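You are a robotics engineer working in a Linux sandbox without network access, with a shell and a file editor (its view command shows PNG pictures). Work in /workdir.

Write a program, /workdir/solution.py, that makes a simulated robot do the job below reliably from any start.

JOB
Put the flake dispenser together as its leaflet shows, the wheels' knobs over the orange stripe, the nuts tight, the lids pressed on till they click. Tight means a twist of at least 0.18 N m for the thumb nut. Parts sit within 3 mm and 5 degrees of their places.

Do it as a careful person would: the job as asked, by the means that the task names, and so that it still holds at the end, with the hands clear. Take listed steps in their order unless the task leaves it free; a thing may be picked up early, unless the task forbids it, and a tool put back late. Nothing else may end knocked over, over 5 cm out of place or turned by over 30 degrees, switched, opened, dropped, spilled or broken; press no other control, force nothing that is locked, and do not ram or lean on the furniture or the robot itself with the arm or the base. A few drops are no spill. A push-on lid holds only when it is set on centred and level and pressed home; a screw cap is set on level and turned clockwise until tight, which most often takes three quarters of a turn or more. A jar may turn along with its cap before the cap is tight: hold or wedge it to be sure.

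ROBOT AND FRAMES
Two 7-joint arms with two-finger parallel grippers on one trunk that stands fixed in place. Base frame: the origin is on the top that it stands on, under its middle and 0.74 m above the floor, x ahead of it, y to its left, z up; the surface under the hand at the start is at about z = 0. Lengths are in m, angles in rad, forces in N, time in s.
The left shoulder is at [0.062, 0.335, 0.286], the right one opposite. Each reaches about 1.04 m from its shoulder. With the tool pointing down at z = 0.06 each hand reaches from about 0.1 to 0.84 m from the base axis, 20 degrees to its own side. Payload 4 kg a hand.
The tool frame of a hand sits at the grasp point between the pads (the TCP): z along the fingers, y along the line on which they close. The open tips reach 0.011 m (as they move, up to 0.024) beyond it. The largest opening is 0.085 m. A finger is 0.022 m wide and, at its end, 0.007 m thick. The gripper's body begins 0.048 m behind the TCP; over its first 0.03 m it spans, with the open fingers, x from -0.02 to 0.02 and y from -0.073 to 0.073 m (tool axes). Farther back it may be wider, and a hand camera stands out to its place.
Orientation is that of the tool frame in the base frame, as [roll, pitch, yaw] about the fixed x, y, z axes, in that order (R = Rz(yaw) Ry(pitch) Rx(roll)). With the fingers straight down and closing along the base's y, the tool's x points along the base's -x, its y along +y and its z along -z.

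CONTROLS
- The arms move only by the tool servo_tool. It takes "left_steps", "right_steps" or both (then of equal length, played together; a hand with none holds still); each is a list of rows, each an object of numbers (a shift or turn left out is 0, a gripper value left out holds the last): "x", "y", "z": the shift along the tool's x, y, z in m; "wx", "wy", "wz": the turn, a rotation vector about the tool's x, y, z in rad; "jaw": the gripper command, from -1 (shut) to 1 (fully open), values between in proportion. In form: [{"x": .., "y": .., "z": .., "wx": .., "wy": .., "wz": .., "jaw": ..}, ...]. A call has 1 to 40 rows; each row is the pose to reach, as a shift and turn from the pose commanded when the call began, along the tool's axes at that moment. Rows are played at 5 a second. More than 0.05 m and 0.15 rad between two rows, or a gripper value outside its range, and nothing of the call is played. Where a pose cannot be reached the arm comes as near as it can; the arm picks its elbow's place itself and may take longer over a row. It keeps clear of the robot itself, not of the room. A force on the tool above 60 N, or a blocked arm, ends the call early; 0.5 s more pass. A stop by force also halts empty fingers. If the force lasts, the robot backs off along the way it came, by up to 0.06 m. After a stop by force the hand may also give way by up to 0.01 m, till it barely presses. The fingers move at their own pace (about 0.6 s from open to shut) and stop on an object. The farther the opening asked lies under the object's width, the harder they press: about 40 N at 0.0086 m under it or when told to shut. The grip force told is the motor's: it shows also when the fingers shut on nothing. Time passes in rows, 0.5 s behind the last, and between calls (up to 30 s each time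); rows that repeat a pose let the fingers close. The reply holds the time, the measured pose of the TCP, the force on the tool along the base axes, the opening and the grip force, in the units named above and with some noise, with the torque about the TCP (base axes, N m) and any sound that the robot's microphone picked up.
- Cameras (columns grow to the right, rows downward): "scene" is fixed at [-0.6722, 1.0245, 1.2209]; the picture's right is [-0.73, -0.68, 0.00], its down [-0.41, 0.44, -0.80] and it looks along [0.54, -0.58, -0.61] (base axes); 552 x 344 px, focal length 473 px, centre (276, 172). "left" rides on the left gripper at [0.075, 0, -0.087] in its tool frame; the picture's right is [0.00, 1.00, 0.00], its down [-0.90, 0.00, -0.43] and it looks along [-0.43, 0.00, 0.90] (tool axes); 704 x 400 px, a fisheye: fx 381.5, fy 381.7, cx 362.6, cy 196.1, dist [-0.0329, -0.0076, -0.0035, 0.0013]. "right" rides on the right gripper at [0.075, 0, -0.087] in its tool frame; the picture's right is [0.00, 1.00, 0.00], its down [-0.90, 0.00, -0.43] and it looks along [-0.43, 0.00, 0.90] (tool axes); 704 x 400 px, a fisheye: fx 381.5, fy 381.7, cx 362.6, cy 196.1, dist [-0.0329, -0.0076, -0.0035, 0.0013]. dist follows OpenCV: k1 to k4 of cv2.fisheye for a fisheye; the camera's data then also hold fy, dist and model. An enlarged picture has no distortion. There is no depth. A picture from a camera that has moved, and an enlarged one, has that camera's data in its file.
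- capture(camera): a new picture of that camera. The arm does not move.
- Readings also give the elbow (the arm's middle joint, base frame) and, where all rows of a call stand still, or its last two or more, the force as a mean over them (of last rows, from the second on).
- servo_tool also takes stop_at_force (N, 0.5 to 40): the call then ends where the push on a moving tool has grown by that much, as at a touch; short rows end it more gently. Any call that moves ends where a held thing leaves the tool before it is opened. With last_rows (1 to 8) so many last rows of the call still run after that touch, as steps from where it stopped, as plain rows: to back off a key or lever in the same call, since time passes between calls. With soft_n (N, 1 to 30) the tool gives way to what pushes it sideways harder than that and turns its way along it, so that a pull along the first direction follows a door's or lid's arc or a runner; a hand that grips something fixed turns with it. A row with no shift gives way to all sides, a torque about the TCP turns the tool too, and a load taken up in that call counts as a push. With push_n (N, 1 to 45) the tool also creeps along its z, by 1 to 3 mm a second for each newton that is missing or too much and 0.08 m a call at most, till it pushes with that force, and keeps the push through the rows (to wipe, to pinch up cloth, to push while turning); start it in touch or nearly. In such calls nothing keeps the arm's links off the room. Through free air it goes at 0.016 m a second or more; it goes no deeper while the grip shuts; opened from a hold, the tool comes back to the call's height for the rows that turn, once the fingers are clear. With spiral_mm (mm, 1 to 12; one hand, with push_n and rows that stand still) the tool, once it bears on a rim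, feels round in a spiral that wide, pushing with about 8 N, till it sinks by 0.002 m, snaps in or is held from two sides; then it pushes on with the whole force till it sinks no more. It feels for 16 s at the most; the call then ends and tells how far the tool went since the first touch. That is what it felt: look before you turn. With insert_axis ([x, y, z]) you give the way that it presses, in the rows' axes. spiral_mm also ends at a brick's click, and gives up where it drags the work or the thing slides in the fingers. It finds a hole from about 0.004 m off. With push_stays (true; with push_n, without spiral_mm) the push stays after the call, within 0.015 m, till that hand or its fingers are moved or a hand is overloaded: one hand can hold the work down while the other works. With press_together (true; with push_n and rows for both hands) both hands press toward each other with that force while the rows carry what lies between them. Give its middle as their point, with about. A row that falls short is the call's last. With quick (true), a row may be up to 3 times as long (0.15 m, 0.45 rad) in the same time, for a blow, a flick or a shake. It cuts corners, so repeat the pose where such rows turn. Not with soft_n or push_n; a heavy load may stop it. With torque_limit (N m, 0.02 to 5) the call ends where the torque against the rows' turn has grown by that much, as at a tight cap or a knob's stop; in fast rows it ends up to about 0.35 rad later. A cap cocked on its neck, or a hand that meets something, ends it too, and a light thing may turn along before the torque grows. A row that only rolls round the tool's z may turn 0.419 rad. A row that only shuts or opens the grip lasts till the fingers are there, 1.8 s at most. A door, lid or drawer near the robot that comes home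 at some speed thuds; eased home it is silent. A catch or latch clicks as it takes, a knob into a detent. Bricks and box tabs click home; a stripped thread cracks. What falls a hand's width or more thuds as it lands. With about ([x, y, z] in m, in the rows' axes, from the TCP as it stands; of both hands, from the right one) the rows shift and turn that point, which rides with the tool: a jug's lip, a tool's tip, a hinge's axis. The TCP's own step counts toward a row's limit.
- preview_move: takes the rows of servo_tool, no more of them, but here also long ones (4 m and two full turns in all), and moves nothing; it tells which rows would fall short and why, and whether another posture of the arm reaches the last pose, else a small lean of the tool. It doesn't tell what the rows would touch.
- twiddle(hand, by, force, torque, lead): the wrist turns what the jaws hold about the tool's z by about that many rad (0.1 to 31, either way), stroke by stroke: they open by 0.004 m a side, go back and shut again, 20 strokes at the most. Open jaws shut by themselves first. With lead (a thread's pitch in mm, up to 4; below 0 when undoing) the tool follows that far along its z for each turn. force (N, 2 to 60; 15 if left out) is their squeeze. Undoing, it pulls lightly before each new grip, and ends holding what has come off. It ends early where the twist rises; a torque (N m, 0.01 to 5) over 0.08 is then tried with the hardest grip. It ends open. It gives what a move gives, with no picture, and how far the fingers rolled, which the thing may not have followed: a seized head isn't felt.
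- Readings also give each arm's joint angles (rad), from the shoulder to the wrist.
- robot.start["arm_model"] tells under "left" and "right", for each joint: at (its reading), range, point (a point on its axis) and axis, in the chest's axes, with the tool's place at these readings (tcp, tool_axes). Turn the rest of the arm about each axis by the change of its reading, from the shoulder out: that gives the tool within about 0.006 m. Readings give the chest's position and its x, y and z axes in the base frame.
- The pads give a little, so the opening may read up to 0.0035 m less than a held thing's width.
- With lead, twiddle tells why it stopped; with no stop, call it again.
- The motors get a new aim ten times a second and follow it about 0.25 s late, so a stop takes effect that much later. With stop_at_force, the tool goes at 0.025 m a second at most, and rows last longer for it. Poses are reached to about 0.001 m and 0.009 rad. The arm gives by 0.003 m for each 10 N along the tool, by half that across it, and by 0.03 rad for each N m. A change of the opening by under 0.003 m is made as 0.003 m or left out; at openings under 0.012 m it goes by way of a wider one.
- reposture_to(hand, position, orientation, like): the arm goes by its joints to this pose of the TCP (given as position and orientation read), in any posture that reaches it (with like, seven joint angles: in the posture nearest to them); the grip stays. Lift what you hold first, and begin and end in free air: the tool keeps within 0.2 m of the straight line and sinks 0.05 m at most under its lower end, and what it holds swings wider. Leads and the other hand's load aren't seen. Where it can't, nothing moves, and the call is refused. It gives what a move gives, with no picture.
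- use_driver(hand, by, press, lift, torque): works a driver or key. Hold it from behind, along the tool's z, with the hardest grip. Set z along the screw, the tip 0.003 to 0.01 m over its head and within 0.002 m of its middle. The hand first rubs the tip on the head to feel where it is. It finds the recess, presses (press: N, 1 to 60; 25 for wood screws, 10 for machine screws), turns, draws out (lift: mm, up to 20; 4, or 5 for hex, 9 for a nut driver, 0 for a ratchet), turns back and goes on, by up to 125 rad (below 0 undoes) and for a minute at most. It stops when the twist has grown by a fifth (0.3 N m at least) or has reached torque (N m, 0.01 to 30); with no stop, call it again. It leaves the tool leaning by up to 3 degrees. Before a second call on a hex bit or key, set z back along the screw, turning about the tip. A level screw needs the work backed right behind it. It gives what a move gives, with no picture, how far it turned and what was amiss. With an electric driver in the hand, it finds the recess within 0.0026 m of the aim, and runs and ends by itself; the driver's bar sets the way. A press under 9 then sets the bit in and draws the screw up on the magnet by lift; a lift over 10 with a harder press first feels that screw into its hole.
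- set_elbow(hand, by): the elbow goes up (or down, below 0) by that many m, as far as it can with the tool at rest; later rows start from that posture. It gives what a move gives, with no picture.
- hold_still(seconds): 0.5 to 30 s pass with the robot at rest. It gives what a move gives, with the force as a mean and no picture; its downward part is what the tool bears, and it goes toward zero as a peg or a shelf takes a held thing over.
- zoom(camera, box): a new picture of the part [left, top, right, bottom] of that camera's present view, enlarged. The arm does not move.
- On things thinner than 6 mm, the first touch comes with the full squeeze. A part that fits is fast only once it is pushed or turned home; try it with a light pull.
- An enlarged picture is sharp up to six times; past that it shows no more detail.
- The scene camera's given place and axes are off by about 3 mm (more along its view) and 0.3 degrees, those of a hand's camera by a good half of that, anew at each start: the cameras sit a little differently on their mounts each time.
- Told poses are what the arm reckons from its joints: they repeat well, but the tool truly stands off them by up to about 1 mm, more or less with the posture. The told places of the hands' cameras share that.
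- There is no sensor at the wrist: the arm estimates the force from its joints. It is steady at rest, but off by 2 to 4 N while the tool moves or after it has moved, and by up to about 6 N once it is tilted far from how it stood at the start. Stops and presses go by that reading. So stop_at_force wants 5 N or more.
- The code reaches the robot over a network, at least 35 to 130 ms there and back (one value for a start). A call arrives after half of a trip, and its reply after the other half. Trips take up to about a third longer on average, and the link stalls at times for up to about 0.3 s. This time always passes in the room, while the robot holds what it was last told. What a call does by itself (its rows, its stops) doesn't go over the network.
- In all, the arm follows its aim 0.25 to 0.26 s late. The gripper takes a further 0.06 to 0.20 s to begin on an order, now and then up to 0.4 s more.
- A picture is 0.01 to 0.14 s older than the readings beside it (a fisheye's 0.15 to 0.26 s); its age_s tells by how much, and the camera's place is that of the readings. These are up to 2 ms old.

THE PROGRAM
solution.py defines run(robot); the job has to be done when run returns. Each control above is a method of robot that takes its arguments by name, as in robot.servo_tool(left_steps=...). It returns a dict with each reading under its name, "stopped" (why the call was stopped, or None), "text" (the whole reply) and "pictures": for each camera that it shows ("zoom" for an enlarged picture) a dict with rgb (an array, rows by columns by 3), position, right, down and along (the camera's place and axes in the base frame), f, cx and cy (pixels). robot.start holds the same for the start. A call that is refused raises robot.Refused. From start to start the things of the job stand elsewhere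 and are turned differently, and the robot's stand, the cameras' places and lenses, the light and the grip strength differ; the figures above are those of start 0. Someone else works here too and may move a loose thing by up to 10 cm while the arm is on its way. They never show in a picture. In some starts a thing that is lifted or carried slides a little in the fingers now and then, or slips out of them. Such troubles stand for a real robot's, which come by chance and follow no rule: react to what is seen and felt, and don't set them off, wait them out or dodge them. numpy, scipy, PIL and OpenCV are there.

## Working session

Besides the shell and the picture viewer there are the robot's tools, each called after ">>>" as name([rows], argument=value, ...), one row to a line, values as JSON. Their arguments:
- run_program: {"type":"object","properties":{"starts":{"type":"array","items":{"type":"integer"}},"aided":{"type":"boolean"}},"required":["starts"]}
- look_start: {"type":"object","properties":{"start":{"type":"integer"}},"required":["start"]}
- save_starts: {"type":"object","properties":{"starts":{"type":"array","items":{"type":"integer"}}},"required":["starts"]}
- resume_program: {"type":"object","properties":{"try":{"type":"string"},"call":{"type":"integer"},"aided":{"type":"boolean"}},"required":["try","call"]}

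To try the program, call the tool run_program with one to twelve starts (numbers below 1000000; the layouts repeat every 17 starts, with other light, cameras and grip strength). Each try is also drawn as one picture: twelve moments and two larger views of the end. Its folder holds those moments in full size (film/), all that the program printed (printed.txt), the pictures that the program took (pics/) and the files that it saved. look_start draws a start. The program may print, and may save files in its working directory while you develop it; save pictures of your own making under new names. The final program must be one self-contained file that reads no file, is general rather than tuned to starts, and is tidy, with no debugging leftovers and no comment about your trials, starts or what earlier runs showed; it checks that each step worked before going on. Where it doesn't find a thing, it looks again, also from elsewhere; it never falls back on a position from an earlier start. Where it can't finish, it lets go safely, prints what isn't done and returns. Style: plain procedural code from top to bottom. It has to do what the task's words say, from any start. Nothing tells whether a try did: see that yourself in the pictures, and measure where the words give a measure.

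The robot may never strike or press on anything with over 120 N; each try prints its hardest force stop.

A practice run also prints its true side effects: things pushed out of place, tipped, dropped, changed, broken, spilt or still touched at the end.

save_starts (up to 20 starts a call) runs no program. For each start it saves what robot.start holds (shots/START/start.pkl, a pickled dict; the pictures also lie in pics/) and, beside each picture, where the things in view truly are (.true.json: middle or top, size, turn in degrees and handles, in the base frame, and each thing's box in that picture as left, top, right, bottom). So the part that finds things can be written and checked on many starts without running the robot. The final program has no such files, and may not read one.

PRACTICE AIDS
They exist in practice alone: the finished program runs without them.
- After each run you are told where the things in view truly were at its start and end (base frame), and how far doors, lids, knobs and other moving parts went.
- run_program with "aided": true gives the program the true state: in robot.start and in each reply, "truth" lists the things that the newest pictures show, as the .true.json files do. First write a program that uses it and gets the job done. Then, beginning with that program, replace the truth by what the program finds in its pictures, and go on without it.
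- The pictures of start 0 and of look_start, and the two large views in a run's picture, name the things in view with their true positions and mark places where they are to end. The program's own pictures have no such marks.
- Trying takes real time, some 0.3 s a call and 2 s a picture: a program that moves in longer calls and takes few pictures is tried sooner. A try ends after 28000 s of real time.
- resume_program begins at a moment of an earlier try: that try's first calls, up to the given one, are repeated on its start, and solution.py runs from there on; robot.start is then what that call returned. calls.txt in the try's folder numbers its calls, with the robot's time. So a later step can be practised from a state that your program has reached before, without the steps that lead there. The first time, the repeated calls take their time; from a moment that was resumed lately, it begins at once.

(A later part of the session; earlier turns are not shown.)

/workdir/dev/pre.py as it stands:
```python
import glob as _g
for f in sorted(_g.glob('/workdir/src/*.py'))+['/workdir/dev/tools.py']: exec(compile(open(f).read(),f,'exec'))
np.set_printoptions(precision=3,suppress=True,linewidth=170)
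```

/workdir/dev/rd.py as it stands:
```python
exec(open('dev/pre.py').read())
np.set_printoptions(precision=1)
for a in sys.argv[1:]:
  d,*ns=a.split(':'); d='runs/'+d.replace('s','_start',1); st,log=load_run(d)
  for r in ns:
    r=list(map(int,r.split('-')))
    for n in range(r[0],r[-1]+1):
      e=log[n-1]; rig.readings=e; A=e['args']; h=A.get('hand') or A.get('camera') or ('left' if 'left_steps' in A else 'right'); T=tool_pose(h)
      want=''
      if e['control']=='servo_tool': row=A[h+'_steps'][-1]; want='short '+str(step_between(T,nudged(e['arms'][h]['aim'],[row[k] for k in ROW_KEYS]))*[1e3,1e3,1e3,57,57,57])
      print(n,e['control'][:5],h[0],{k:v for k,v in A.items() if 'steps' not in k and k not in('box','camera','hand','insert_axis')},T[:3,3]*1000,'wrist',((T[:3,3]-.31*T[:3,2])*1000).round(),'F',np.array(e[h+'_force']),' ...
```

View /workdir/runs/011_start3/film.png

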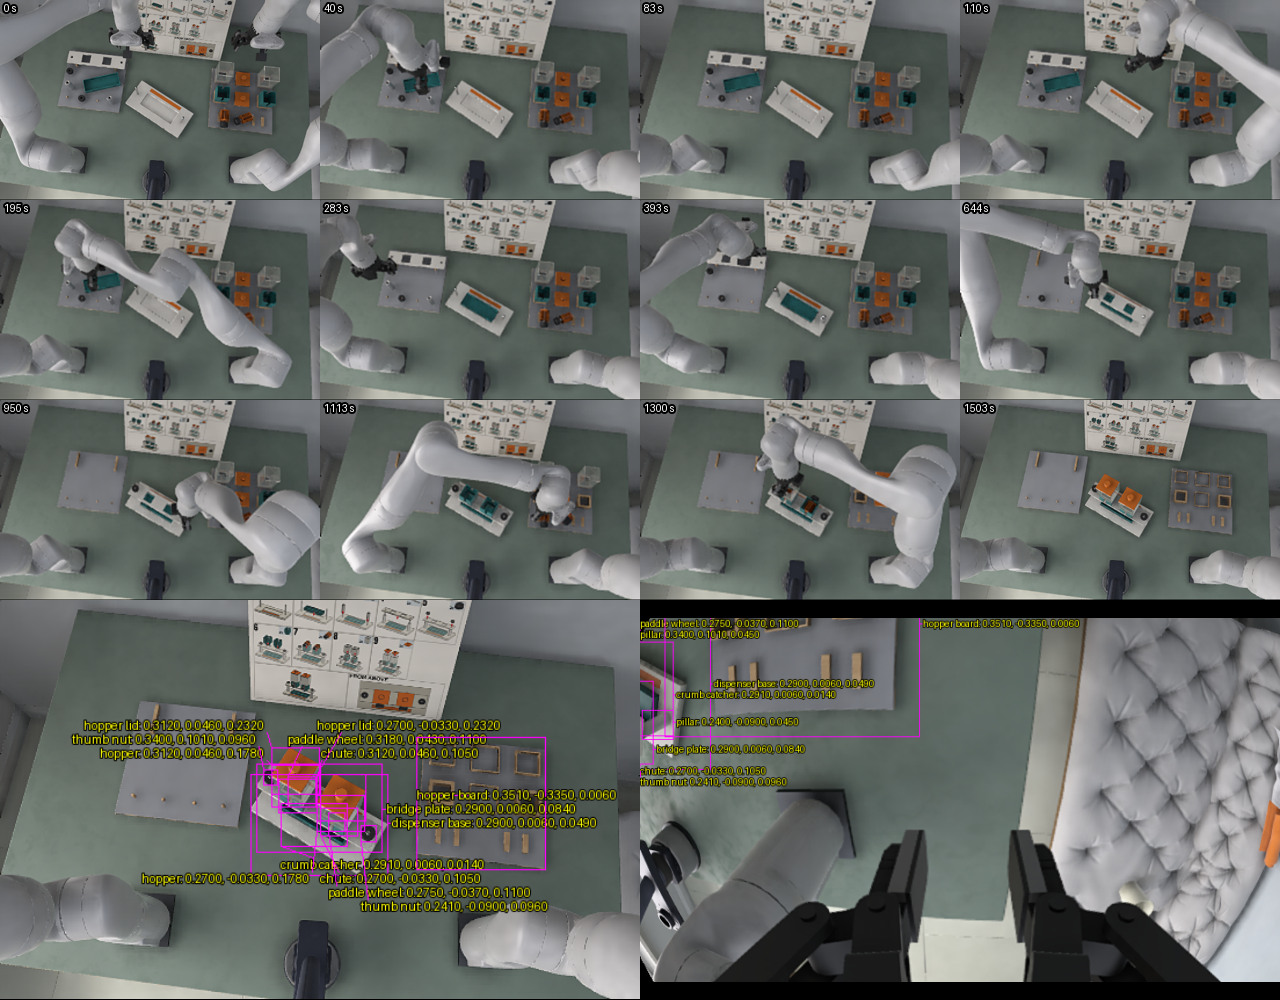

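```bash
cd /workdir && cat tab.txt | cut -c1-330; sed -n 48,125p dev/tools.py
```

```text
== 0 L [0.539, 0.0673, 0.3121] R [0.4635, -0.4034, 0.3068] cam [-0.6722  1.0245  1.2209] 472.6 (344, 552, 3) (400, 704, 3) 381.5 fisheye chest [-0.0, -0.0001, 0.2858] [0.06, 0.33, -0.1283]
   bridge plate   [0.453, 0.298, 0.026] -93.0 0 0.022 [0.25, 0.056, 0.008]
   chute          [0.273, -0.468, 0.043] 180.0 0 0.008 [0.052, 0.052, 0.07]
   chute          [0.349, -0.25, 0.045] -89.0 0 0.01 [0.052, 0.052, 0.07]
   crumb catcher  [0.363, 0.303, 0.018] -93.0 0 0.008 [0.15, 0.055, 0.02]
   dispenser base [0.305, 0.023, 0.057] -4.0 0 0.0 [0.26, 0.12, 0.114]
   dispenser leaf [0.603, 0.016, 0.133] -94.0 0 0.0 [0.42, 0.193, 0.265]
   hopper         [0.439, -0.248, 0.058] -89.0 0 0.011 [0.059, 0.059, 0.094]
   hopper         [0.443, -0.428, 0.058] -89.0 0 0.011 [0.059, 0.059, 0.094]
   hopper lid     [0.351, -0.34, 0.025] -89.0 0 0.011 [0.06, 0.06, 0.028]
   hopper lid     [0.441, -0.338, 0.025] -89.0 0 0.011 [0.06, 0.06, 0.028]
   paddle wheel   [0.263, -0.271, 0.026] -89.0 0 0.008 [0.035, 0.082, 0.035]
   paddle wheel   [0.265, -0.411, 0.026] -89.0 0 0.008 [0.035, 0.082, 0.035]
   pillar         [0.367, 0.476, 0.01] 6.0 90 -0.004 [0.022, 0.022, 0.07]
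   pillar         [0.438, 0.127, 0.01] -177.0 90 -0.004 [0.022, 0.022, 0.07]
   thumb nut      [0.28, 0.34, 0.016] -93.0 0 0.008 [0.028, 0.028, 0.016]
   thumb nut      [0.303, 0.286, 0.016] -98.0 0 0.008 [0.028, 0.028, 0.016]
== 1 L [0.3747, -0.0335, 0.329] R [0.4436, -0.6389, 0.2442] cam [-0.1066 -0.0403  1.1242] 472.6 (344, 552, 3) (400, 704, 3) 381.5 fisheye chest [0.0001, -0.0001, 0.2857] [0.06, 0.33, -0.1283]
   bridge plate   [0.455, 0.241, 0.018] -96.0 0 0.014 [0.25, 0.056, 0.008]
   chute          [0.305, -0.505, 0.037] -98.0 0 0.002 [0.052, 0.052, 0.07]
   chute          [0.331, -0.327, 0.037] -98.0 0 0.002 [0.052, 0.052, 0.07]
   crumb catcher  [0.365, 0.251, 0.01] -96.0 0 0.0 [0.15, 0.055, 0.02]
   dispenser base [0.299, -0.096, 0.049] 77.0 0 -0.008 [0.26, 0.12, 0.114]
   dispenser leaf [0.605, -0.055, 0.124] -92.0 0 -0.008 [0.42, 0.193, 0.265]
   hopper         [0.394, -0.518, 0.05] -98.0 0 0.003 [0.059, 0.059, 0.094]
   hopper         [0.42, -0.34, 0.05] -98.0 0 0.003 [0.059, 0.059, 0.094]
   hopper lid     [0.318, -0.416, 0.017] -98.0 0 0.003 [0.06, 0.06, 0.028]
   hopper lid     [0.407, -0.429, 0.017] -98.0 0 0.003 [0.06, 0.06, 0.028]
   paddle wheel   [0.222, -0.473, 0.017] -98.0 0 0.0 [0.035, 0.082, 0.035]
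   paddle wheel   [0.242, -0.334, 0.017] -98.0 0 0.0 [0.035, 0.082, 0.035]
   pillar         [0.275, 0.133, 0.035] -155.0 0 0.0 [0.022, 0.022, 0.07]
   pillar         [0.312, 0.379, 0.035] -16.0 0 0.0 [0.022, 0.022, 0.07]
   thumb nut      [0.297, 0.264, 0.008] -46.0 0 0.0 [0.028, 0.028, 0.016]
   thumb nut      [0.393, 0.357, 0.008] 74.0 0 0.0 [0.028, 0.028, 0.016]
== 2 L [0.4398, 0.1347, 0.3379] R [0.4488, -0.3071, 0.302] cam [-0.2576 -0.8616  1.0183] 472.6 (344, 552, 3) (400, 704, 3) 381.5 fisheye chest [-0.0, -0.0, 0.2858] [0.06, 0.33, -0.1283]
   bridge plate   [0.437, 0.334, 0.022] -80.0 0 0.018 
   chute          [0.277, -0.167, 0.039] 64.0 0 0.004 
   chute          [0.348, -0.383, 0.041] -96.0 0 0.006 
   crumb catcher  [0.339, 0.219, 0.014] 103.0 0 0.004 
   dispenser base [0.335, 0.007, 0.053] -13.0 0 -0.004 [0.26, 0.12, 0.114]
   hopper         [0.438, -0.392, 0.054] -96.0 0 0.007 
   hopper         [0.455, -0.213, 0.054] -96.0 0 0.007 
   hopper board   [0.357, -0.294, 0.01] -96.0 0 -0.004 
   hopper lid     [0.357, -0.294, 0.021] -96.0 0 0.007 
   hopper lid     [0.446, -0.303, 0.021] -96.0 0 0.007 
   paddle wheel   [0.263, -0.355, 0.022] -96.0 0 0.004 
   paddle wheel   [0.283, -0.277, 0.022] -10.0 0 0.004 
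   pillar         [0.282, 0.21, 0.039] -80.0 0 0.004 
   pillar         [0.339, 0.425, 0.039] -7.0 0 0.004 
   thumb nut      [0.286, 0.331, 0.012] 103.0 0 0.004 
   thumb nut      [0.29, 0.429, 0.012] -60.0 0 0.004 
== 3 L [0.4471, 0.1065, 0.242] R [0.457, -0.2945, 0.2549] cam [ 0.0064 -0.0156  1.0993] 472.6 (344, 552, 3) (400, 704, 3) 381.5 fisheye chest [0.0001, 0.0002, 0.2857] [0.06, 0.33, -0.1283]
   bridge plate   [0.486, 0.288, 0.018] -93.0 0 0.014 
   chute          [0.345, -0.425, 0.037] -93.0 0 0.002 
   chute          [0.356, -0.245, 0.037] -93.0 0 0.002 
   crumb catcher  [0.387, 0.254, 0.01] 107.0 0 0.0 
   dispenser base [0.291, 0.006, 0.049] 60.0 0 -0.008 [0.26, 0.12, 0.114]
   hopper         [0.435, -0.43, 0.05] -93.0 0 0.003 
   hopper         [0.446, -0.251, 0.05] -93.0 0 0.003 
   hopper board   [0.351, -0.335, 0.006] -93.0 0 -0.008 
   hopper lid     [0.351, -0.335, 0.017] -93.0 0 0.003 
   hopper lid     [0.44, -0.34, 0.017] -93.0 0 0.003 
   paddle wheel   [0.267, -0.34, 0.018] -156.0 0 0.0 
   paddle wheel   [0.268, -0.26, 0.018] -93.0 0 0.0 
   pillar         [0.306, 0.203, 0.035] -93.0 0 0.0 
   pillar         [0.359, 0.378, 0.035] -170.0 0 0.0 
   thumb nut      [0.313, 0.331, 0.008] -93.0 0 0.0 
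   thumb nut      [0.431, 0.399, 0.008] -62.0 0 0.0 
== 4 L [0.4464, 0.1086, 0.3005] R [0.4287, -0.3338, 0.2502] cam [-9.0000e-04  4.2000e-03  1.1332e+00] 472.6 (344, 552, 3) (400, 704, 3) 381.5 fisheye chest [0.0001, -0.0, 0.286] [0.06, 0.33, -0.1283]
   bridge plate   [0.437, 0.311, 0.019] -84.0 0 0.015 
   chute          [0.326, -0.306, 0.036] 125.0 0 0.001 
   chute          [0.447, -0.499, 0.019] -172.0 90 -0.007 
   crumb catcher  [0.347, 0.301, 0.011] -84.0 0 0.001 
   dispenser base [0.341, 0.015, 0.05] -35.0 0 -0.007 [0.26, 0.12, 0.114]
   hopper         [0.497, -0.197, 0.051] -83.0 0 0.004 
   hopper         [0.518, -0.376, 0.051] -83.0 0 0.004 
   hopper board   [0.418, -0.297, 0.007] -83.0 0 -0.007 
   hopper lid     [0.418, -0.297, 0.018] -83.0 0 0.004 
   hopper lid     [0.507, -0.287, 0.018] -83.0 0 0.004 
   paddle wheel   [0.34, -0.377, 0.019] -83.0 0 0.001 
   paddle wheel   [0.348, -0.179, 0.019] 171.0 0 0.001 
   pillar         [0.273, 0.197, 0.036] -84.0 0 0.001 
   pillar         [0.321, 0.41, 0.036] 31.0 0 0.001 
   thumb nut      [0.259, 0.324, 0.009] -84.0 0 0.001 
   thumb nut      [0.291, 0.276, 0.009] 166.0 0 0.001 
== 5 L [0.3761, 0.0179, 0.274] R [0.4358, -0.4509, 0.2893] cam [-0.3713 -1.1361  1.3504] 472.6 (344, 552, 3) (400, 704, 3) 381.5 fisheye chest [0.0001, 0.0, 0.2857] [0.06, 0.33, -0.1283]
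   bridge plate   [0.404, 0.3, 0.023] -87.0 0 0.019 
   chute          [0.335, -0.454, 0.042] -95.0 0 0.007 
   chute          [0.353, -0.18, 0.023] -13.0 90 -0.003 
   crumb catcher  [0.298, 0.286, 0.015] 95.0 0 0.005 
   dispenser base [0.373, 0.0, 0.054] -75.0 0 -0.003 [0.26, 0.12, 0.114]
   dispenser leaf [0.592, -0.02, 0.13] -89.0 0 -0.003 
   hopper         [0.425, -0.461, 0.055] -95.0 0 0.008 
   hopper         [0.44, -0.282, 0.055] -95.0 0 0.008 
   hopper lid     [0.343, -0.364, 0.022] -95.0 0 0.008 
   hopper lid     [0.433, -0.372, 0.022] -95.0 0 0.008 
   paddle wheel   [0.25, -0.426, 0.023] -95.0 0 0.005 
   paddle wheel   [0.262, -0.34, 0.023] -32.0 0 0.005 
   pillar         [0.245, 0.174, 0.04] -22.0 0 0.005 
   pillar         [0.245, 0.408, 0.04] 108.0 0 0.005 
   thumb nut      [0.234, 0.225, 0.013] -104.0 0 0.005 
   thumb nut      [0.297, 0.422, 0.013] 21.0 0 0.005 
== 6 L [0.5001, 0.214, 0.2708] R [0.4912, -0.2327, 0.3125] cam [-0.6798 -1.5086  1.5745] 472.6 (344, 552, 3) (400, 704, 3) 381.5 fisheye chest [0.0001, -0.0, 0.2858] [0.06, 0.33, -0.1283]
   bridge plate   [0.442, 0.316, 0.019] -89.0 0 0.015 
   chute          [0.293, -0.095, 0.019] 16.0 90 -0.007 
   chute          [0.353, -0.499, 0.019] -100.0 90 -0.007 
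   crumb catcher  [0.352, 0.315, 0.011] -89.0 0 0.001 
   dispenser base [0.334, 0.055, 0.05] 26.0 0 -0.007 [0.26, 0.12, 0.114]
   dispenser leaf [0.643, 0.029, 0.126] -88.0 0 -0.007 
   hopper         [0.485, -0.375, 0.051] -87.0 0 0.004 
   hopper         [0.501, -0.083, 0.023] -1.0 90 -0.007 
   hopper lid     [0.391, -0.29, 0.018] -87.0 0 0.004 
   hopper lid     [0.48, -0.285, 0.018] -87.0 0 0.004 
   paddle wheel   [0.3, -0.224, 0.019] -87.0 0 0.001 
   paddle wheel   [0.307, -0.364, 0.019] -87.0 0 0.001 
   pillar         [0.296, 0.217, 0.036] -51.0 0 0.001 
   pillar         [0.424, 0.486, 0.028] -65.0 0 -0.007 
   thumb nut      [0.276, 0.387, 0.009] -73.0 0 0.001 
   thumb nut      [0.364, 0.208, 0.009] -65.0 0 0.001 
== 7 L [0.3758, 0.0154, 0.2652] R [0.538, -0.3809, 0.2632] cam [ 0.07   -0.9478  0.3421] 472.6 (344, 552, 3) (400, 704, 3) 381.5 fisheye chest [0.0001, 0.0001, 0.2857] [0.06, 0.33, -0.1283]
   bridge plate   [0.361, 0.337, 0.021] -77.0 0 0.017 
   chute          [0.382, -0.245, 0.04] -84.0 0 0.005 
   chute          [0.401, -0.424, 0.04] -84.0 0 0.005 
   crumb catcher  [0.273, 0.316, 0.013] -77.0 0 0.003 
   dispenser base [0.336, -0.024, 0.052] 23.0 0 -0.005 [0.26, 0.12, 0.114]
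   dispenser leaf [0.6, 0.031, 0.127] -84.0 0 -0.005 
   hopper         [0.471, -0.236, 0.053] -84.0 0 0.006 
   hopper         [0.49, -0.414, 0.053] -84.0 0 0.006 
   hopper lid     [0.391, -0.335, 0.02] -84.0 0 0.006 
   hopper lid     [0.481, -0.325, 0.02] -84.0 0 0.006 
   paddle wheel   [0.297, -0.274, 0.02] -84.0 0 0.003 
   paddle wheel   [0.312, -0.414, 0.02] -84.0 0 0.003 
   pillar         [0.237, 0.428, 0.038] -116.0 0 0.003 
   pillar         [0.252, 0.195, 0.038] 12.0 0 0.003 
   thumb nut      [0.205, 0.282, 0.011] 29.0 0 0.003 
   thumb nut      [0.31, 0.207, 0.011] -137.0 0 0.003 
== 8 L [0.4576, 0.0439, 0.2699] R [0.4518, -0.4494, 0.2932] cam [-0.1122  0.4032  0.9829] 324.8 (344, 552, 3) (400, 704, 3) 381.5 fisheye chest [-0.0002, -0.0001, 0.2857] [0.06, 0.33, -0.1283]
   bridge plate   [0.428, 0.263, 0.023] -87.0 0 0.019 
   chute          [0.291, -0.443, 0.042] -93.0 0 0.007 
   chute          [0.302, -0.263, 0.042] -93.0 0 0.007 
   crumb catcher  [0.319, 0.278, 0.015] -77.0 0 0.005 
   dispenser base [0.281, -0.021, 0.054] 178.0 0 -0.003 [0.26, 0.12, 0.114]
   dispenser leaf [0.586, -0.098, 0.13] -94.0 0 -0.003 
   hopper         [0.199, -0.499, 0.049] -144.0 11 -0.005 
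   hopper         [0.392, -0.269, 0.055] -93.0 0 0.008 
   hopper lid     [0.297, -0.353, 0.022] -93.0 0 0.008 
   hopper lid     [0.386, -0.359, 0.022] -93.0 0 0.008 
   paddle wheel   [0.206, -0.418, 0.023] -93.0 0 0.005 
   paddle wheel   [0.214, -0.278, 0.023] -93.0 0 0.005 
   pillar         [0.259, 0.158, 0.04] -87.0 0 0.005 
   pillar         [0.363, 0.42, 0.032] -18.0 0 -0.003 
   thumb nut      [0.255, 0.22, 0.013] -87.0 0 0.005 
   thumb nut      [0.334, 0.139, 0.013] -69.0 0 0.005 
== 9 L [0.4548, 0.0695, 0.2801] R [0.5244, -0.4231, 0.2975] cam [0.0292 0.136  1.152 ] 324.4 (344, 552, 3) (400, 704, 3) 381.5 fisheye chest [-0.0, -0.0, 0.2857] [0.06, 0.33, -0.1283]
   bridge plate   [0.422, 0.341, 0.025] -82.0 0 0.021 
   chute          [0.31, -0.285, 0.042] 29.0 0 0.007 
   chute          [0.399, -0.363, 0.044] -83.0 0 0.009 
   crumb catcher  [0.333, 0.328, 0.017] -82.0 0 0.007 
   dispenser base [0.296, 0.043, 0.056] -134.0 0 -0.001 [0.26, 0.12, 0.114]
   dispenser leaf [0.62, 0.076, 0.131] -85.0 0 -0.001 
   hopper         [0.467, -0.174, 0.057] -83.0 0 0.01 
   hopper         [0.576, -0.446, 0.028] -53.0 90 -0.001 
   hopper lid     [0.316, -0.429, 0.018] 94.0 12 -0.002 
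   hopper lid     [0.478, -0.263, 0.024] -83.0 0 0.01 
   paddle wheel   [0.294, -0.214, 0.024] -83.0 0 0.007 
   paddle wheel   [0.31, -0.353, 0.024] -83.0 0 0.007 
   pillar         [0.26, 0.439, 0.042] -79.0 0 0.007 
   pillar         [0.271, 0.357, 0.042] 17.0 0 0.007 
   thumb nut      [0.274, 0.302, 0.015] -40.0 0 0.007 
   thumb nut      [0.308, 0.498, 0.007] -70.0 0 -0.001 
== 10 L [0.5435, 0.0041, 0.3022] R [0.2021, -0.6388, 0.3429] cam [-0.1121 -0.0934  1.148 ] 440.0 (344, 552, 3) (400, 704, 3) 381.5 fisheye chest [0.0001, -0.0002, 0.2858] [0.06, 0.33, -0.1283]
   bridge plate   [0.417, 0.289, 0.024] -84.0 0 0.02 
   chute          [0.294, -0.477, 0.043] -94.0 0 0.008 
   chute          [0.307, -0.298, 0.043] -94.0 0 0.008 
   crumb catcher  [0.328, 0.28, 0.016] -84.0 0 0.006 
   dispenser base [0.332, -0.028, 0.055] -20.0 0 -0.002 [0.26, 0.12, 0.114]
   dispenser leaf [0.589, -0.144, 0.13] -100.0 0 -0.002 
   hopper         [0.383, -0.484, 0.056] -94.0 0 0.009 
   hopper         [0.397, -0.304, 0.056] -94.0 0 0.009 
   hopper lid     [0.3, -0.388, 0.023] -94.0 0 0.009 
   hopper lid     [0.39, -0.394, 0.023] -94.0 0 0.009 
   paddle wheel   [0.216, -0.394, 0.023] 41.0 0 0.006 
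   paddle wheel   [0.219, -0.311, 0.023] -94.0 0 0.006 
   pillar         [0.307, 0.386, 0.041] -17.0 0 0.006 
   pillar         [0.499, 0.157, 0.033] -87.0 0 -0.002 
   thumb nut      [0.322, 0.143, 0.011] -141.0 51 -0.01 
   thumb nut      [0.375, 0.159, 0.014] 94.0 0 0.006 
== 11 L [0.4329, 0.1549, 0.2946] R [0.353, -0.1303, 0.3424] cam [-0.5889  0.8373  0.9011] 472.6 (344, 552, 3) (400, 704, 3) 381.5 fisheye chest [0.0001, -0.0002, 0.286] [0.06, 0.33, -0.1283]
   bridge plate   [0.379, 0.384, 0.023] -87.0 0 0.019 
   chute          [0.323, -0.162, 0.042] -87.0 0 0.007 
   chute          [0.333, -0.342, 0.042] -87.0 0 0.007 
   crumb catcher  [0.289, 0.379, 0.015] -87.0 0 0.005 
   dispenser base [0.236, 0.13, 0.054] -2.0 0 -0.003 [0.26, 0.12, 0.114]
   dispenser leaf [0.564, 0.164, 0.13] -86.0 0 -0.003 
   hopper         [0.413, -0.157, 0.055] -87.0 0 0.008 
   hopper         [0.427, -0.46, 0.026] 94.0 90 -0.003 
   hopper lid     [0.328, -0.252, 0.022] -87.0 0 0.008 
   hopper lid     [0.418, -0.247, 0.022] -87.0 0 0.008 
   paddle wheel   [0.237, -0.187, 0.023] -87.0 0 0.005 
   paddle wheel   [0.261, -0.397, 0.021] -11.0 12 -0.006 
   pillar         [0.204, 0.516, 0.032] -123.0 0 -0.003 
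   pillar         [0.266, 0.259, 0.04] 154.0 0 0.005 
   thumb nut      [0.276, 0.492, 0.013] 123.0 0 0.005 
   thumb nut      [0.324, 0.24, 0.006] -72.0 13 -0.005 
== 12 L [0.4549, 0.0658, 0.2473] R [0.4387, -0.3211, 0.3089] cam [-0.5118 -0.856   0.8478] 472.6 (344, 552, 3) (400, 704, 3) 381.5 fisheye chest [0.0001, 0.0001, 0.2859] [0.06, 0.33, -0.1283]
   bridge plate   [0.378, 0.384, 0.017] -88.0 0 0.013 
   chute          [0.187, -0.082, 0.017] -163.0 90 -0.009 
   chute          [0.306, -0.361, 0.036] -83.0 0 0.001 
   crumb catcher  [0.288, 0.381, 0.009] -88.0 0 -0.001 
   dispenser base [0.213, 0.049, 0.048] -6.0 0 -0.009 [0.26, 0.12, 0.114]
   dispenser leaf [0.548, 0.065, 0.124] -88.0 0 -0.009 
   hopper         [0.372, -0.171, 0.049] -83.0 0 0.002 
   hopper         [0.395, -0.349, 0.049] -83.0 0 0.002 
   hopper lid     [0.295, -0.271, 0.016] -83.0 0 0.002 
   hopper lid     [0.384, -0.26, 0.016] -83.0 0 0.002 
   paddle wheel   [0.199, -0.213, 0.017] -83.0 0 -0.001 
   paddle wheel   [0.222, -0.401, 0.017] 100.0 0 -0.001 
   pillar         [0.187, 0.231, 0.026] 3.0 0 -0.009 
   pillar         [0.21, 0.386, 0.034] 172.0 0 -0.001 
   thumb nut      [0.235, 0.322, 0.007] 7.0 0 -0.001 
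   thumb nut      [0.265, 0.505, 0.007] -107.0 0 -0.001 
== 13 L [0.3739, 0.0395, 0.3533] R [0.3858, -0.2499, 0.3499] cam [-0.1436 -0.9866  1.0225] 472.6 (344, 552, 3) (400, 704, 3) 381.5 fisheye chest [0.0002, 0.0001, 0.2858] [0.06, 0.33, -0.1283]
   bridge plate   [0.392, 0.335, 0.018] -84.0 0 0.014 
   chute          [0.251, -0.169, 0.018] 23.0 90 -0.008 
   chute          [0.4, -0.432, 0.037] -79.0 0 0.002 
   crumb catcher  [0.302, 0.325, 0.01] -84.0 0 0.0 
   dispenser base [0.38, -0.004, 0.049] -91.0 0 -0.008 [0.26, 0.12, 0.114]
   dispenser leaf [0.6, 0.017, 0.124] -85.0 0 -0.008 
   hopper         [0.453, -0.238, 0.05] -79.0 0 0.003 
   hopper         [0.489, -0.415, 0.05] -79.0 0 0.003 
   hopper lid     [0.383, -0.344, 0.017] -79.0 0 0.003 
   hopper lid     [0.471, -0.327, 0.017] -79.0 0 0.003 
   paddle wheel   [0.284, -0.293, 0.017] -79.0 0 0.0 
   paddle wheel   [0.324, -0.374, 0.017] -173.0 0 0.0 
   pillar         [0.207, 0.41, 0.035] -84.0 0 0.0 
   pillar         [0.251, 0.193, 0.035] -40.0 0 0.0 
   thumb nut      [0.245, 0.316, 0.008] -75.0 0 0.0 
   thumb nut      [0.31, 0.164, 0.0] -168.0 0 -0.008 
== 14 L [0.4582, 0.0381, 0.2501] R [0.4508, -0.4357, 0.2524] cam [ 0.059  -0.092   1.1632] 472.6 (344, 552, 3) (400, 704, 3) 381.5 fisheye chest [0.0002, -0.0001, 0.2859] [0.06, 0.33, -0.1283]
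   bridge plate   [0.392, 0.308, 0.017] -83.0 0 0.013 
   chute          [0.371, -0.24, 0.036] -83.0 0 0.001 
   chute          [0.392, -0.418, 0.036] -83.0 0 0.001 
   crumb catcher  [0.302, 0.298, 0.009] -83.0 0 -0.001 
   dispenser base [0.278, -0.034, 0.048] -119.0 0 -0.009 [0.26, 0.12, 0.114]
   dispenser leaf [0.608, 0.006, 0.124] -84.0 0 -0.009 
   hopper         [0.46, -0.229, 0.049] -83.0 0 0.002 
   hopper         [0.485, -0.529, 0.021] 97.0 90 -0.009 
   hopper lid     [0.381, -0.329, 0.016] -83.0 0 0.002 
   hopper lid     [0.471, -0.319, 0.016] -83.0 0 0.002 
   paddle wheel   [0.287, -0.27, 0.017] -83.0 0 -0.001 
   paddle wheel   [0.321, -0.345, 0.017] -172.0 0 -0.001 
   pillar         [0.207, 0.382, 0.034] -83.0 0 -0.001 
   pillar         [0.449, 0.305, 0.026] -132.0 0 -0.009 
   thumb nut      [0.232, 0.431, 0.001] 172.0 14 -0.011 
   thumb nut      [0.253, 0.187, 0.007] 16.0 0 -0.001 
== 15 L [0.3726, 0.052, 0.3396] R [0.5238, -0.4385, 0.2613] cam [-0.3198 -1.2776  1.2747] 472.6 (344, 552, 3) (400, 704, 3) 381.5 fisheye chest [0.0, -0.0001, 0.2856] [0.06, 0.33, -0.1283]
   bridge plate   [0.47, 0.289, 0.021] -92.0 0 0.017 
   chute          [0.302, -0.212, 0.038] 89.0 0 0.003 
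   chute          [0.361, -0.43, 0.04] -92.0 0 0.005 
   crumb catcher  [0.38, 0.292, 0.013] -92.0 0 0.003 
   dispenser base [0.362, 0.001, 0.052] 6.0 0 -0.005 [0.26, 0.12, 0.114]
   hopper         [0.457, -0.253, 0.053] -92.0 0 0.006 
   hopper         [0.544, -0.521, 0.024] -134.0 90 -0.005 
   hopper board   [0.364, -0.34, 0.009] -92.0 0 -0.005 
   hopper lid     [0.295, -0.334, 0.017] -93.0 0 0.003 
   hopper lid     [0.454, -0.343, 0.02] -92.0 0 0.006 
   paddle wheel   [0.275, -0.407, 0.02] -92.0 0 0.003 
   paddle wheel   [0.28, -0.267, 0.02] -92.0 0 0.003 
   pillar         [0.256, 0.468, 0.005] -171.0 90 -0.009 
   pillar         [0.306, 0.151, 0.03] 126.0 0 -0.005 
   thumb nut      [0.302, 0.347, 0.011] -161.0 0 0.003 
   thumb nut      [0.318, 0.215, 0.011] 156.0 0 0.003 
== 16 L [0.4516, 0.0825, 0.2626] R [0.5612, -0.4428, 0.2526] cam [-0.0164  0.0223  1.122 ] 472.6 (344, 552, 3) (400, 704, 3) 381.5 fisheye chest [-0.0, -0.0001, 0.2859] [0.06, 0.33, -0.1283]
   bridge plate   [0.487, 0.303, 0.02] -97.0 0 0.016 
   chute          [0.309, -0.532, 0.02] -15.0 90 -0.006 
   chute          [0.357, -0.229, 0.039] -96.0 0 0.004 
   crumb catcher  [0.397, 0.314, 0.012] -97.0 0 0.002 
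   dispenser base [0.338, 0.096, 0.051] 172.0 0 -0.006 [0.26, 0.12, 0.114]
   dispenser leaf [0.62, -0.074, 0.127] -94.0 0 -0.006 
   hopper         [0.428, -0.417, 0.052] -96.0 0 0.005 
   hopper         [0.447, -0.238, 0.052] -96.0 0 0.005 
   hopper lid     [0.348, -0.319, 0.019] -96.0 0 0.005 
   hopper lid     [0.437, -0.328, 0.019] -96.0 0 0.005 
   paddle wheel   [0.254, -0.379, 0.02] -96.0 0 0.002 
   paddle wheel   [0.269, -0.24, 0.02] -96.0 0 0.002 
   pillar         [0.302, 0.248, 0.037] 86.0 0 0.002 
   pillar         [0.306, 0.203, 0.037] 141.0 0 0.002 
   thumb nut      [0.33, 0.34, 0.01] -147.0 0 0.002 
   thumb nut      [0.402, 0.437, 0.01] -124.0 0 0.002 
        for i,o in enumerate(obs): o[1]=nudged(o[1],st[len(names)+6*i:][:6])
    if verbose: print({k:round(float(v),2) for k,v in par.items()},[round(agreement([f]),2).item() for f in finds])
    return par,model(fn(**par),bevel,spacing),obs
def load_run(d):
    st,log=pickle.load(open(d+'/log.pkl','rb'))
    set_up_rig(Record(start=st,Refused=Exception))
    return st,log
def at_call(log,n): rig.readings=log[n-1]
def run_view(d,log,n,corr=None):
    e=log[n-1]; rig.readings=e; h=e['args']['camera']
    p=dict(e['pic']); p['rgb']=cv2.imread(sorted(glob.glob(d+'/pics/*_zoom.png'),key=lambda f:int(f.split('/')[-1].split('_')[0]))[sum('pic' in x for x in log[:n-1])])[:,:,::-1]
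    v=make_view(p,e['corr'][h] if corr is None else corr[h],[(gripper(opening(k)),tool_pose(k)) for k in HANDS]+[(robot_stand(),np.eye(4))]); v.rgb=p['rgb']; v.hand=h; v.n=n
    return v
NAMES={'dispenser base':'base','crumb catcher':'catcher','bridge plate':'plate','pillar':'pillar','chute':'chute','paddle wheel':'wheel','hopper':'hopper','thumb nut':'nut','hopper lid':'lid','dispenser leaflet':'leaflet','hopper board':'hopper board','pillar board':'pillar board'}
def truth(s):
    seen={}
    for c in ['scene','left','right']:
        for t in json.load(open(f'/workdir/shots/{s}/pics/000_{c}.true.json'))['things']:
            t['kind']=NAMES[t['name']]; seen[(t['name'],tuple(t['centre']))]=t
    return list(seen.values())
def load_found(d):
    st,log=load_run(d); corr,things,world.table=pickle.load(open(d+'/found.pkl','rb'))
    world.things=[Thing(*x) for x in things]
    for h in HANDS: rig.arms[h].correction=corr[h]; rig.arms[h].aim=rig.arms[h].parking
    return st,log,corr
def state_at(log,n):
    e=log[n-1]; rig.readings=dict(e); world.things=[Thing(*x) for x in e['things']]; world.table=e['table']
    for h in HANDS:
        vars(rig.arms[h]).update(e['arms'][h]); rig.arms[h].correction=e['corr'][h]
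def fit_dims2(fn,par,obs,bevel=0.5,spacing=1.5,free=(0.35,0.3),reaches=(3,2,1.5,1,.7)):
    """obs: list of [view, pose]; tight prior on each pose"""
    names=list(par); par=dict(par); obs=[[v,p,p] for v,p in obs]
    for reach in np.array(reaches)*MM:
        m=model(fn(**par),bevel,spacing)
        dS=[(np.array(fn(**{**par,n:par[n]+1}))-m.solids)[:,:6] for n in names]
        finds=[];slopes=[];N=len(names)+6*len(obs)
        for i,(v,p,p0) in enumerate(obs):
            f=find_edges(m,p,v,max(reach,1.2*MM))
            if f is None: continue
            J=np.zeros((len(f.points),N)); s=m.solids[f.owners]; u=(f.points-s[:,:3])/s[:,3:6]
            for k,d in enumerate(dS): J[:,k]=((d[f.owners,:3]+d[f.owners,3:6]*u)*f.normals).sum(1)
            J[:,len(names)+6*i:len(names)+6*i+6]=edge_slopes(f,np.eye(4)); finds.append(f); slopes.append(J)
        drift=np.concatenate([np.zeros(len(names))]+[step_between(o[2],o[1]) for o in obs])
        st=solve_edges(finds,slopes,reach*np.geomspace(0.5,0.2,8),drift,np.r_[np.ones(len(names))*2,np.tile(freedom(*free),len(obs))])
        for k,n in enumerate(names): par[n]+=st[k]
        for i,o in enumerate(obs): o[1]=nudged(o[1],st[len(names)+6*i:][:6])
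    print({k:round(float(v),2) for k,v in par.items()},[round(agreement([f]),2).item() for f in finds])
    return model(fn(**par),bevel,spacing),obs
def held_views(d,kind):
    st,log=load_run(d); out=[]; hold=None
    for n,e in enumerate(log):
        hs=[h for h in HANDS if e['arms'][h]['held']==kind]
        if not hs: hold=None; k=0; continue
        if hold is None: hold=e['arms'][hs[0]]['hold']
        if 'pic' in e and e['args']['camera']==hs[0]:
            k+=1
            if k==2:
                v=run_view(d,log,n+1); out.append([v,tool_pose(hs[0])@hold])
    return out
def close_views(d,kind):
    st,log=load_run(d); out=[]
    for n,e in enumerate(log):
        if 'pic' in e and n+5<len(log) and any(log[n+4]['arms'][h]['held']==kind and not e['arms'][h]['held'] for h in HANDS):
            v=run_view(d,log,n+1); T=tool_pose(v.hand)@shift(z=.1)
            out.append([v,min([p for k,p,_ in e['things'] if k==kind],key=lambda p:gap(p,T)[0])])
    return out
```

```bash
cd /workdir && python3 dev/rd.py 011s3:88-91:176-179:210-215:438-441:464-470 | sed -e 's/wrist \[[^]]*\]//; s/  */ /g' | cut -c1-200; python3 - <<'E'
import pickle
st,log=pickle.load(open('/workdir/runs/011_start3/log.pkl','rb'))
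print(log[465]['text']); print(log[213]['text'][-420:]); print([k for k in log[465]]); print(log[213]['stopped'])
E
```

```text
88 servo r {'stop_at_force': 8} [291.6 5.6 38.3] F [ 0.2 0.1 -1.2] w54.7 short [-0.3 -0.1 6.5 -0.1 0.1 0.1] [-1. 0.6 -0. 2. 0. 0.5 -0.1]
89 servo r {'push_n': 10, 'spiral_mm': 4} [293.1 6.1 30.4] F [-0.7 -0.1 6. ] w55.3 short [-1.1 -1.1 -7.9 -0.1 -0. 2.9] [-1. 0.7 -0. 2. 0. 0.5 -0.1]
90 servo r {} [293.1 6.1 30.4] F [ 0.6 0.8 -2.3] w64.1 short [ 0. 0. 0. -0. 0. 0.] [-1. 0.7 -0. 2. 0. 0.5 -0.1]
91 servo r {} [292.8 4.4 116.9] F [ 1.3 0.7 -2.6] w64.1 short [ 1.5 -0.6 -3.5 0. -0.1 -0.5] [-1. 0.5 -0. 1.9 0. 0.7 -0.1]
176 servo l {'stop_at_force': 8} [288.8 2.2 120.1] F [ 0.8 -1.6 0.9] w56.0 short [-2. -0.6 29.5 -0.6 0.2 -0.2] [ 0.7 0.5 -0.4 1.9 0.3 0.7 0.8]
177 servo l {'push_n': 10, 'spiral_mm': 4} [290.4 4.5 94. ] F [ 0.6 -2.8 0.5] w56.0 short [ 3. 0.3 -26.1 0.5 -0.1 0.6] [ 0.7 0.5 -0.4 2. 0.3 0.7 0.8]
178 servo l {} [290.5 4.4 93.9] F [ 0.7 -2.8 -0.7] w64.8 short [-0. 0.1 -0.1 0. 0. -0. ] [ 0.7 0.5 -0.4 2. 0.3 0.7 0.8]
179 servo l {} [291.1 5.1 184.6] F [ 1.7 -0.3 -0.3] w64.8 short [ 0.2 0.5 0.6 -0.1 0. -0. ] [ 0.6 0.4 -0.4 1.8 0.2 0.9 0.9]
210 servo l {} [341.2 102.3 163.8] F [ 0.2 -2. -0.2] w41.9 short [ 0. 0. -0.6 0.1 -0.1 -0.2] [ 0.7 0.3 -0. 2. 0. 0.8 -0.1]
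211 servo l {'stop_at_force': 10} [340.8 102.2 124.6] F [ 1.1 -1.5 0.1] w41.9 short [ 0.3 -0.3 0.2 0.1 -0.1 -0.2] [ 0.7 0.4 -0. 2.1 0. 0.7 -0.2]
212 twidd l {'by': 20, 'force': 20, 'torque': 0.3, 'lead': 1.25} [340.9 101.3 121.1] F [ 2.6 -2.5 0.7] w41.6 [-0.1 0.8 -1.3 2. 0.9 1. 2.9]
213 twidd l {'by': 20, 'force': 20, 'torque': 0.3, 'lead': 1.25} [339.9 101.3 118.6] F [-0.8 -1.5 -2.1] w41.2 [-0.1 0.8 -1.3 2. 0.9 1. 2.9]
214 twidd l {'by': 20, 'force': 20, 'torque': 0.3, 'lead': 1.25} [339.7 101.7 117.7] F [-0.4 -2.2 -0.9] w41.2 [ 0.1 0.6 -0.9 2.1 0.6 0.8 1.7]
215 servo l {} [339.6 101.7 197.3] F [ 0.8 -2.1 -2.1] w41.2 short [-0.1 -0. -0.4 -0.1 0.1 -0. ] [-0.1 0.4 -1. 1.9 0.5 1. 1.8]
438 servo r {'stop_at_force': 8} [269.5 -33.9 221.7] F [-0.5 0. -0.6] w58.9 short [ 0.1 -0.3 14. 0. 0. 0.4] [-0.9 0.2 0.1 1.9 -0. 1. -0.1]
439 servo r {'push_n': 10, 'spiral_mm': 4} [269.7 -34.5 213. ] F [1.8 2.3 5.4] w58.9 short [ 0.5 -0.5 -8.7 0.2 -0.2 0.2] [-0.8 0.2 0.1 1.9 -0. 1. -0.1]
440 servo r {} [269.6 -34.5 212.9] F [ 2.5 0.7 -2.4] w68.0 short [ 0. 0.1 -0.1 0. 0. -0. ] [-0.8 0.2 0.1 1.9 -0. 1. -0.1]
441 servo r {} [269.8 -36. 299.1] F [ 1. -0.1 -1.6] w68.0 short [ 0.7 -0.5 -3.9 -0.4 0.2 -0. ] [-0.8 0.1 0.1 1.7 -0. 1.3 -0.1]
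464 servo r {'stop_at_force': 8} [311.6 44. 254.8] F [-1. -0.3 0.2] w22.0 short [ 0.7 -1. 4.8 -0.1 0.1 -0.1] [-1.1 0.4 -0.1 1.5 0. 1.2 -0.2]
465 servo r {'push_n': 15} [311.7 44. 254.5] F [-1.7 -0.4 14.4] w22.0 short [-0. -0.1 -0.3 -0.1 -0.4 0. ] [-1.1 0.4 -0.1 1.6 0. 1.2 -0.2]
466 servo r {'push_n': 25} [311.3 44.2 253.5] F [-3.4 -2.6 25.9] w22.0 short [ 0. 0.4 -1. 0. -0.1 0. ] [-1.1 0.4 -0.1 1.6 0. 1.2 -0.2]
467 servo r {'push_n': 35} [311.5 44.5 253.4] F [-4.6 -4.4 34.8] w22.0 short [-0.4 -0. -0.1 -0. -0.1 0. ] [-1.1 0.4 -0.1 1.6 0. 1.2 -0.2]
468 servo r {'push_n': 45} [311.6 44.7 253.4] F [-4.7 -6.4 43.8] w22.0 short [-0.2 0. -0. 0.1 -0.1 -0.1] [-1.1 0.4 -0.1 1.6 0. 1.2 -0.2]
469 servo r {} [311.4 44.2 253.3] F [-0.2 1.2 0.5] w31.7 short [ 0.5 -0.1 -0.1 -0. 0.1 -0. ] [-1.1 0.4 -0.1 1.6 0. 1.2 -0.2]
470 servo r {} [312.1 44.2 319.5] F [-0.6 2.2 -1.9] w31.7 short [ -0.4 -0.7 -23.9 -0.2 0.7 -0. ] [-1. 0.3 -0.1 1.4 0. 1.4 -0.1]
t: 1423.9
left_position: [0.2104, 0.5402, 0.2854]
left_orientation: [-3.141, 0.0, 0.0]
left_force: [0.4, -2.2, -1.1]
left_mean force: [0.36, -2.14, -1.1]
left_torque: [0.42, 0.03, -0.02]
left_grip_width: 0.0403
left_grasp_force: 0.0
left_joint angles: [-0.171, -0.138, 0.695, 2.032, 0.094, 1.218, 0.827]
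left_elbow: [0.006, 0.3279, 0.703]
right_position: [0.3113, 0.0442, 0.2535]
right_orientation: [-3.14, -0.002, 1.091]
right_force: [-3.4, -2.6, 25.9]
right_mean force: [-3.04, -2.24, 23.43]
right_torque: [-0.34, 0.18, -0.15]
right_grip_width: 0.022
right_grasp_force: 37.3
right_joint angles: [1.059, 0.38, 0.12, 1.56, -0.049, 1.203, 0.161]
right_elbow: [0.1422, -0.1959, 0.6759]
right joints allow a turn about the tool's z of: [4.189, -4.014]
chest position: [0.0, 0.0002, 0.2857]
chest axes: [[1.0, 0.0, 0.0003], [0.0, 1.0, 0.0001], [-0.0003, -0.0001, 1.0]]
heard: snap
mean force: [2.47, 1.51, -2.55]
right_torque: [-0.22, 0.27, -0.01]
right_grip_width: 0.0317
right_grasp_force: 0.1
right_joint angles: [0.08, -0.185, 0.892, 2.039, 0.148, 1.223, 0.759]
right_elbow: [-0.0121, -0.3441, 0.7]
chest position: [0.0001, 0.0002, 0.2857]
chest axes: [[1.0, 0.0, 0.0], [0.0, 1.0, 0.0], [0.0, 0.0, 1.0]]
fingers rolled: 5.603
strokes: 4
stopped: the twist at the wrist rose to the torque asked for
['stopped', 'text', 't', 'left_position', 'left_orientation', 'left_force', 'left_torque', 'left_grip_width', 'left_grasp_force', 'left_joint angles', 'left_elbow', 'right_position', 'right_orientation', 'right_force', 'right_torque', 'right_grip_width', 'right_grasp_force', 'right_joint angles', 'right_elbow', 'chest position', 'chest axes', "left joints allow a turn about the tool's z of", "right joints allow a turn about the tool's z of", '1.37 times; it has an f, cx and cy of its own', 'left hand out of reach, approached as far as the arm can', 'right hand out of reach, approached as far as the arm can', '1.23 times; it has an f, cx and cy of its own', '1.34 times; it has an f, cx and cy of its own', '1.21 times; it has an f, cx and cy of its own', 'left_mean force', 'right_mean force', '2.07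 times; it has an f, cx and cy of its own', 'stopped in row 1 (right hand)', 'the right tool went since the first touch', '1.99 times; it has an f, cx and cy of its own', '1.75 times; it has an f, cx and cy of its own', '2.04 times; it has an f, cx and cy of its own', '1.78 times; it has an f, cx and cy of its own', '6.22 times; it has an f, cx and cy of its own', '0.95 times; it has an f, cx and cy of its own', '2.63 times; it has an f, cx and cy of its own', 'stopped in row 3 (left hand)', '1.77 times; it has an f, cx and cy of its own', '6.24 times; it has an f, cx and cy of its own', '2.06 times; it has an f, cx and cy of its own', '2.41 times; it has an f, cx and cy of its own', 'stopped in row 3 (right hand)', '6.23 times; it has an f, cx and cy of its own', '1.12 times; it has an f, cx and cy of its own', '1.14 times; it has an f, cx and cy of its own', '1.50 times; it has an f, cx and cy of its own', '1.35 times; it has an f, cx and cy of its own', 'stopped in row 1 (left hand)', 'the left tool went since the first touch', '1.51 times; it has an f, cx and cy of its own', '2.14 times; it has an f, cx and cy of its own', '2.27 times; it has an f, cx and cy of its own', '0.94 times; it has an f, cx and cy of its own', '4.64 times; it has an f, cx and cy of its own', 'fingers rolled', 'strokes', '1.87 times; it has an f, cx and cy of its own', '2.26 times; it has an f, cx and cy of its own', '1.88 times; it has an f, cx and cy of its own', '1.89 times; it has an f, cx and cy of its own', '4.72 times; it has an f, cx and cy of its own', '1.60 times; it has an f, cx and cy of its own', '1.74 times; it has an f, cx and cy of its own', '1.63 times; it has an f, cx and cy of its own', '4.47 times; it has an f, cx and cy of its own', '1.22 times; it has an f, cx and cy of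 its own', '2.33 times; it has an f, cx and cy of its own', '1.33 times; it has an f, cx and cy of its own', '4.46 times; it has an f, cx and cy of its own', '2.31 times; it has an f, cx and cy of its own', '1.72 times; it has an f, cx and cy of its own', '1.91 times; it has an f, cx and cy of its own', '1.69 times; it has an f, cx and cy of its own', '4.21 times; it has an f, cx and cy of its own', 'stopped in row 2 (left hand)', '1.70 times; it has an f, cx and cy of its own', '3.16 times; it has an f, cx and cy of its own', '1.85 times; it has an f, cx and cy of its own', '3.14 times; it has an f, cx and cy of its own', '1.41 times; it has an f, cx and cy of its own', '1.57 times; it has an f, cx and cy of its own', '1.44 times; it has an f, cx and cy of its own', '3.72 times; it has an f, cx and cy of its own', '3.74 times; it has an f, cx and cy of its own', '1.15 times; it has an f, cx and cy of its own', '3.77 times; it has an f, cx and cy of its own', '1.93 times; it has an f, cx and cy of its own', '3.70 times; it has an f, cx and cy of its own', '1.42 times; it has an f, cx and cy of its own', '1.59 times; it has an f, cx and cy of its own', '1.43 times; it has an f, cx and cy of its own', '4.71 times; it has an f, cx and cy of its own', '1.38 times; it has an f, cx and cy of its own', '2.82 times; it has an f, cx and cy of its own', 'heard', 'control', 'args', 'corr', 'things', 'table', 'arms']
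the twist at the wrist rose to the torque asked for
```

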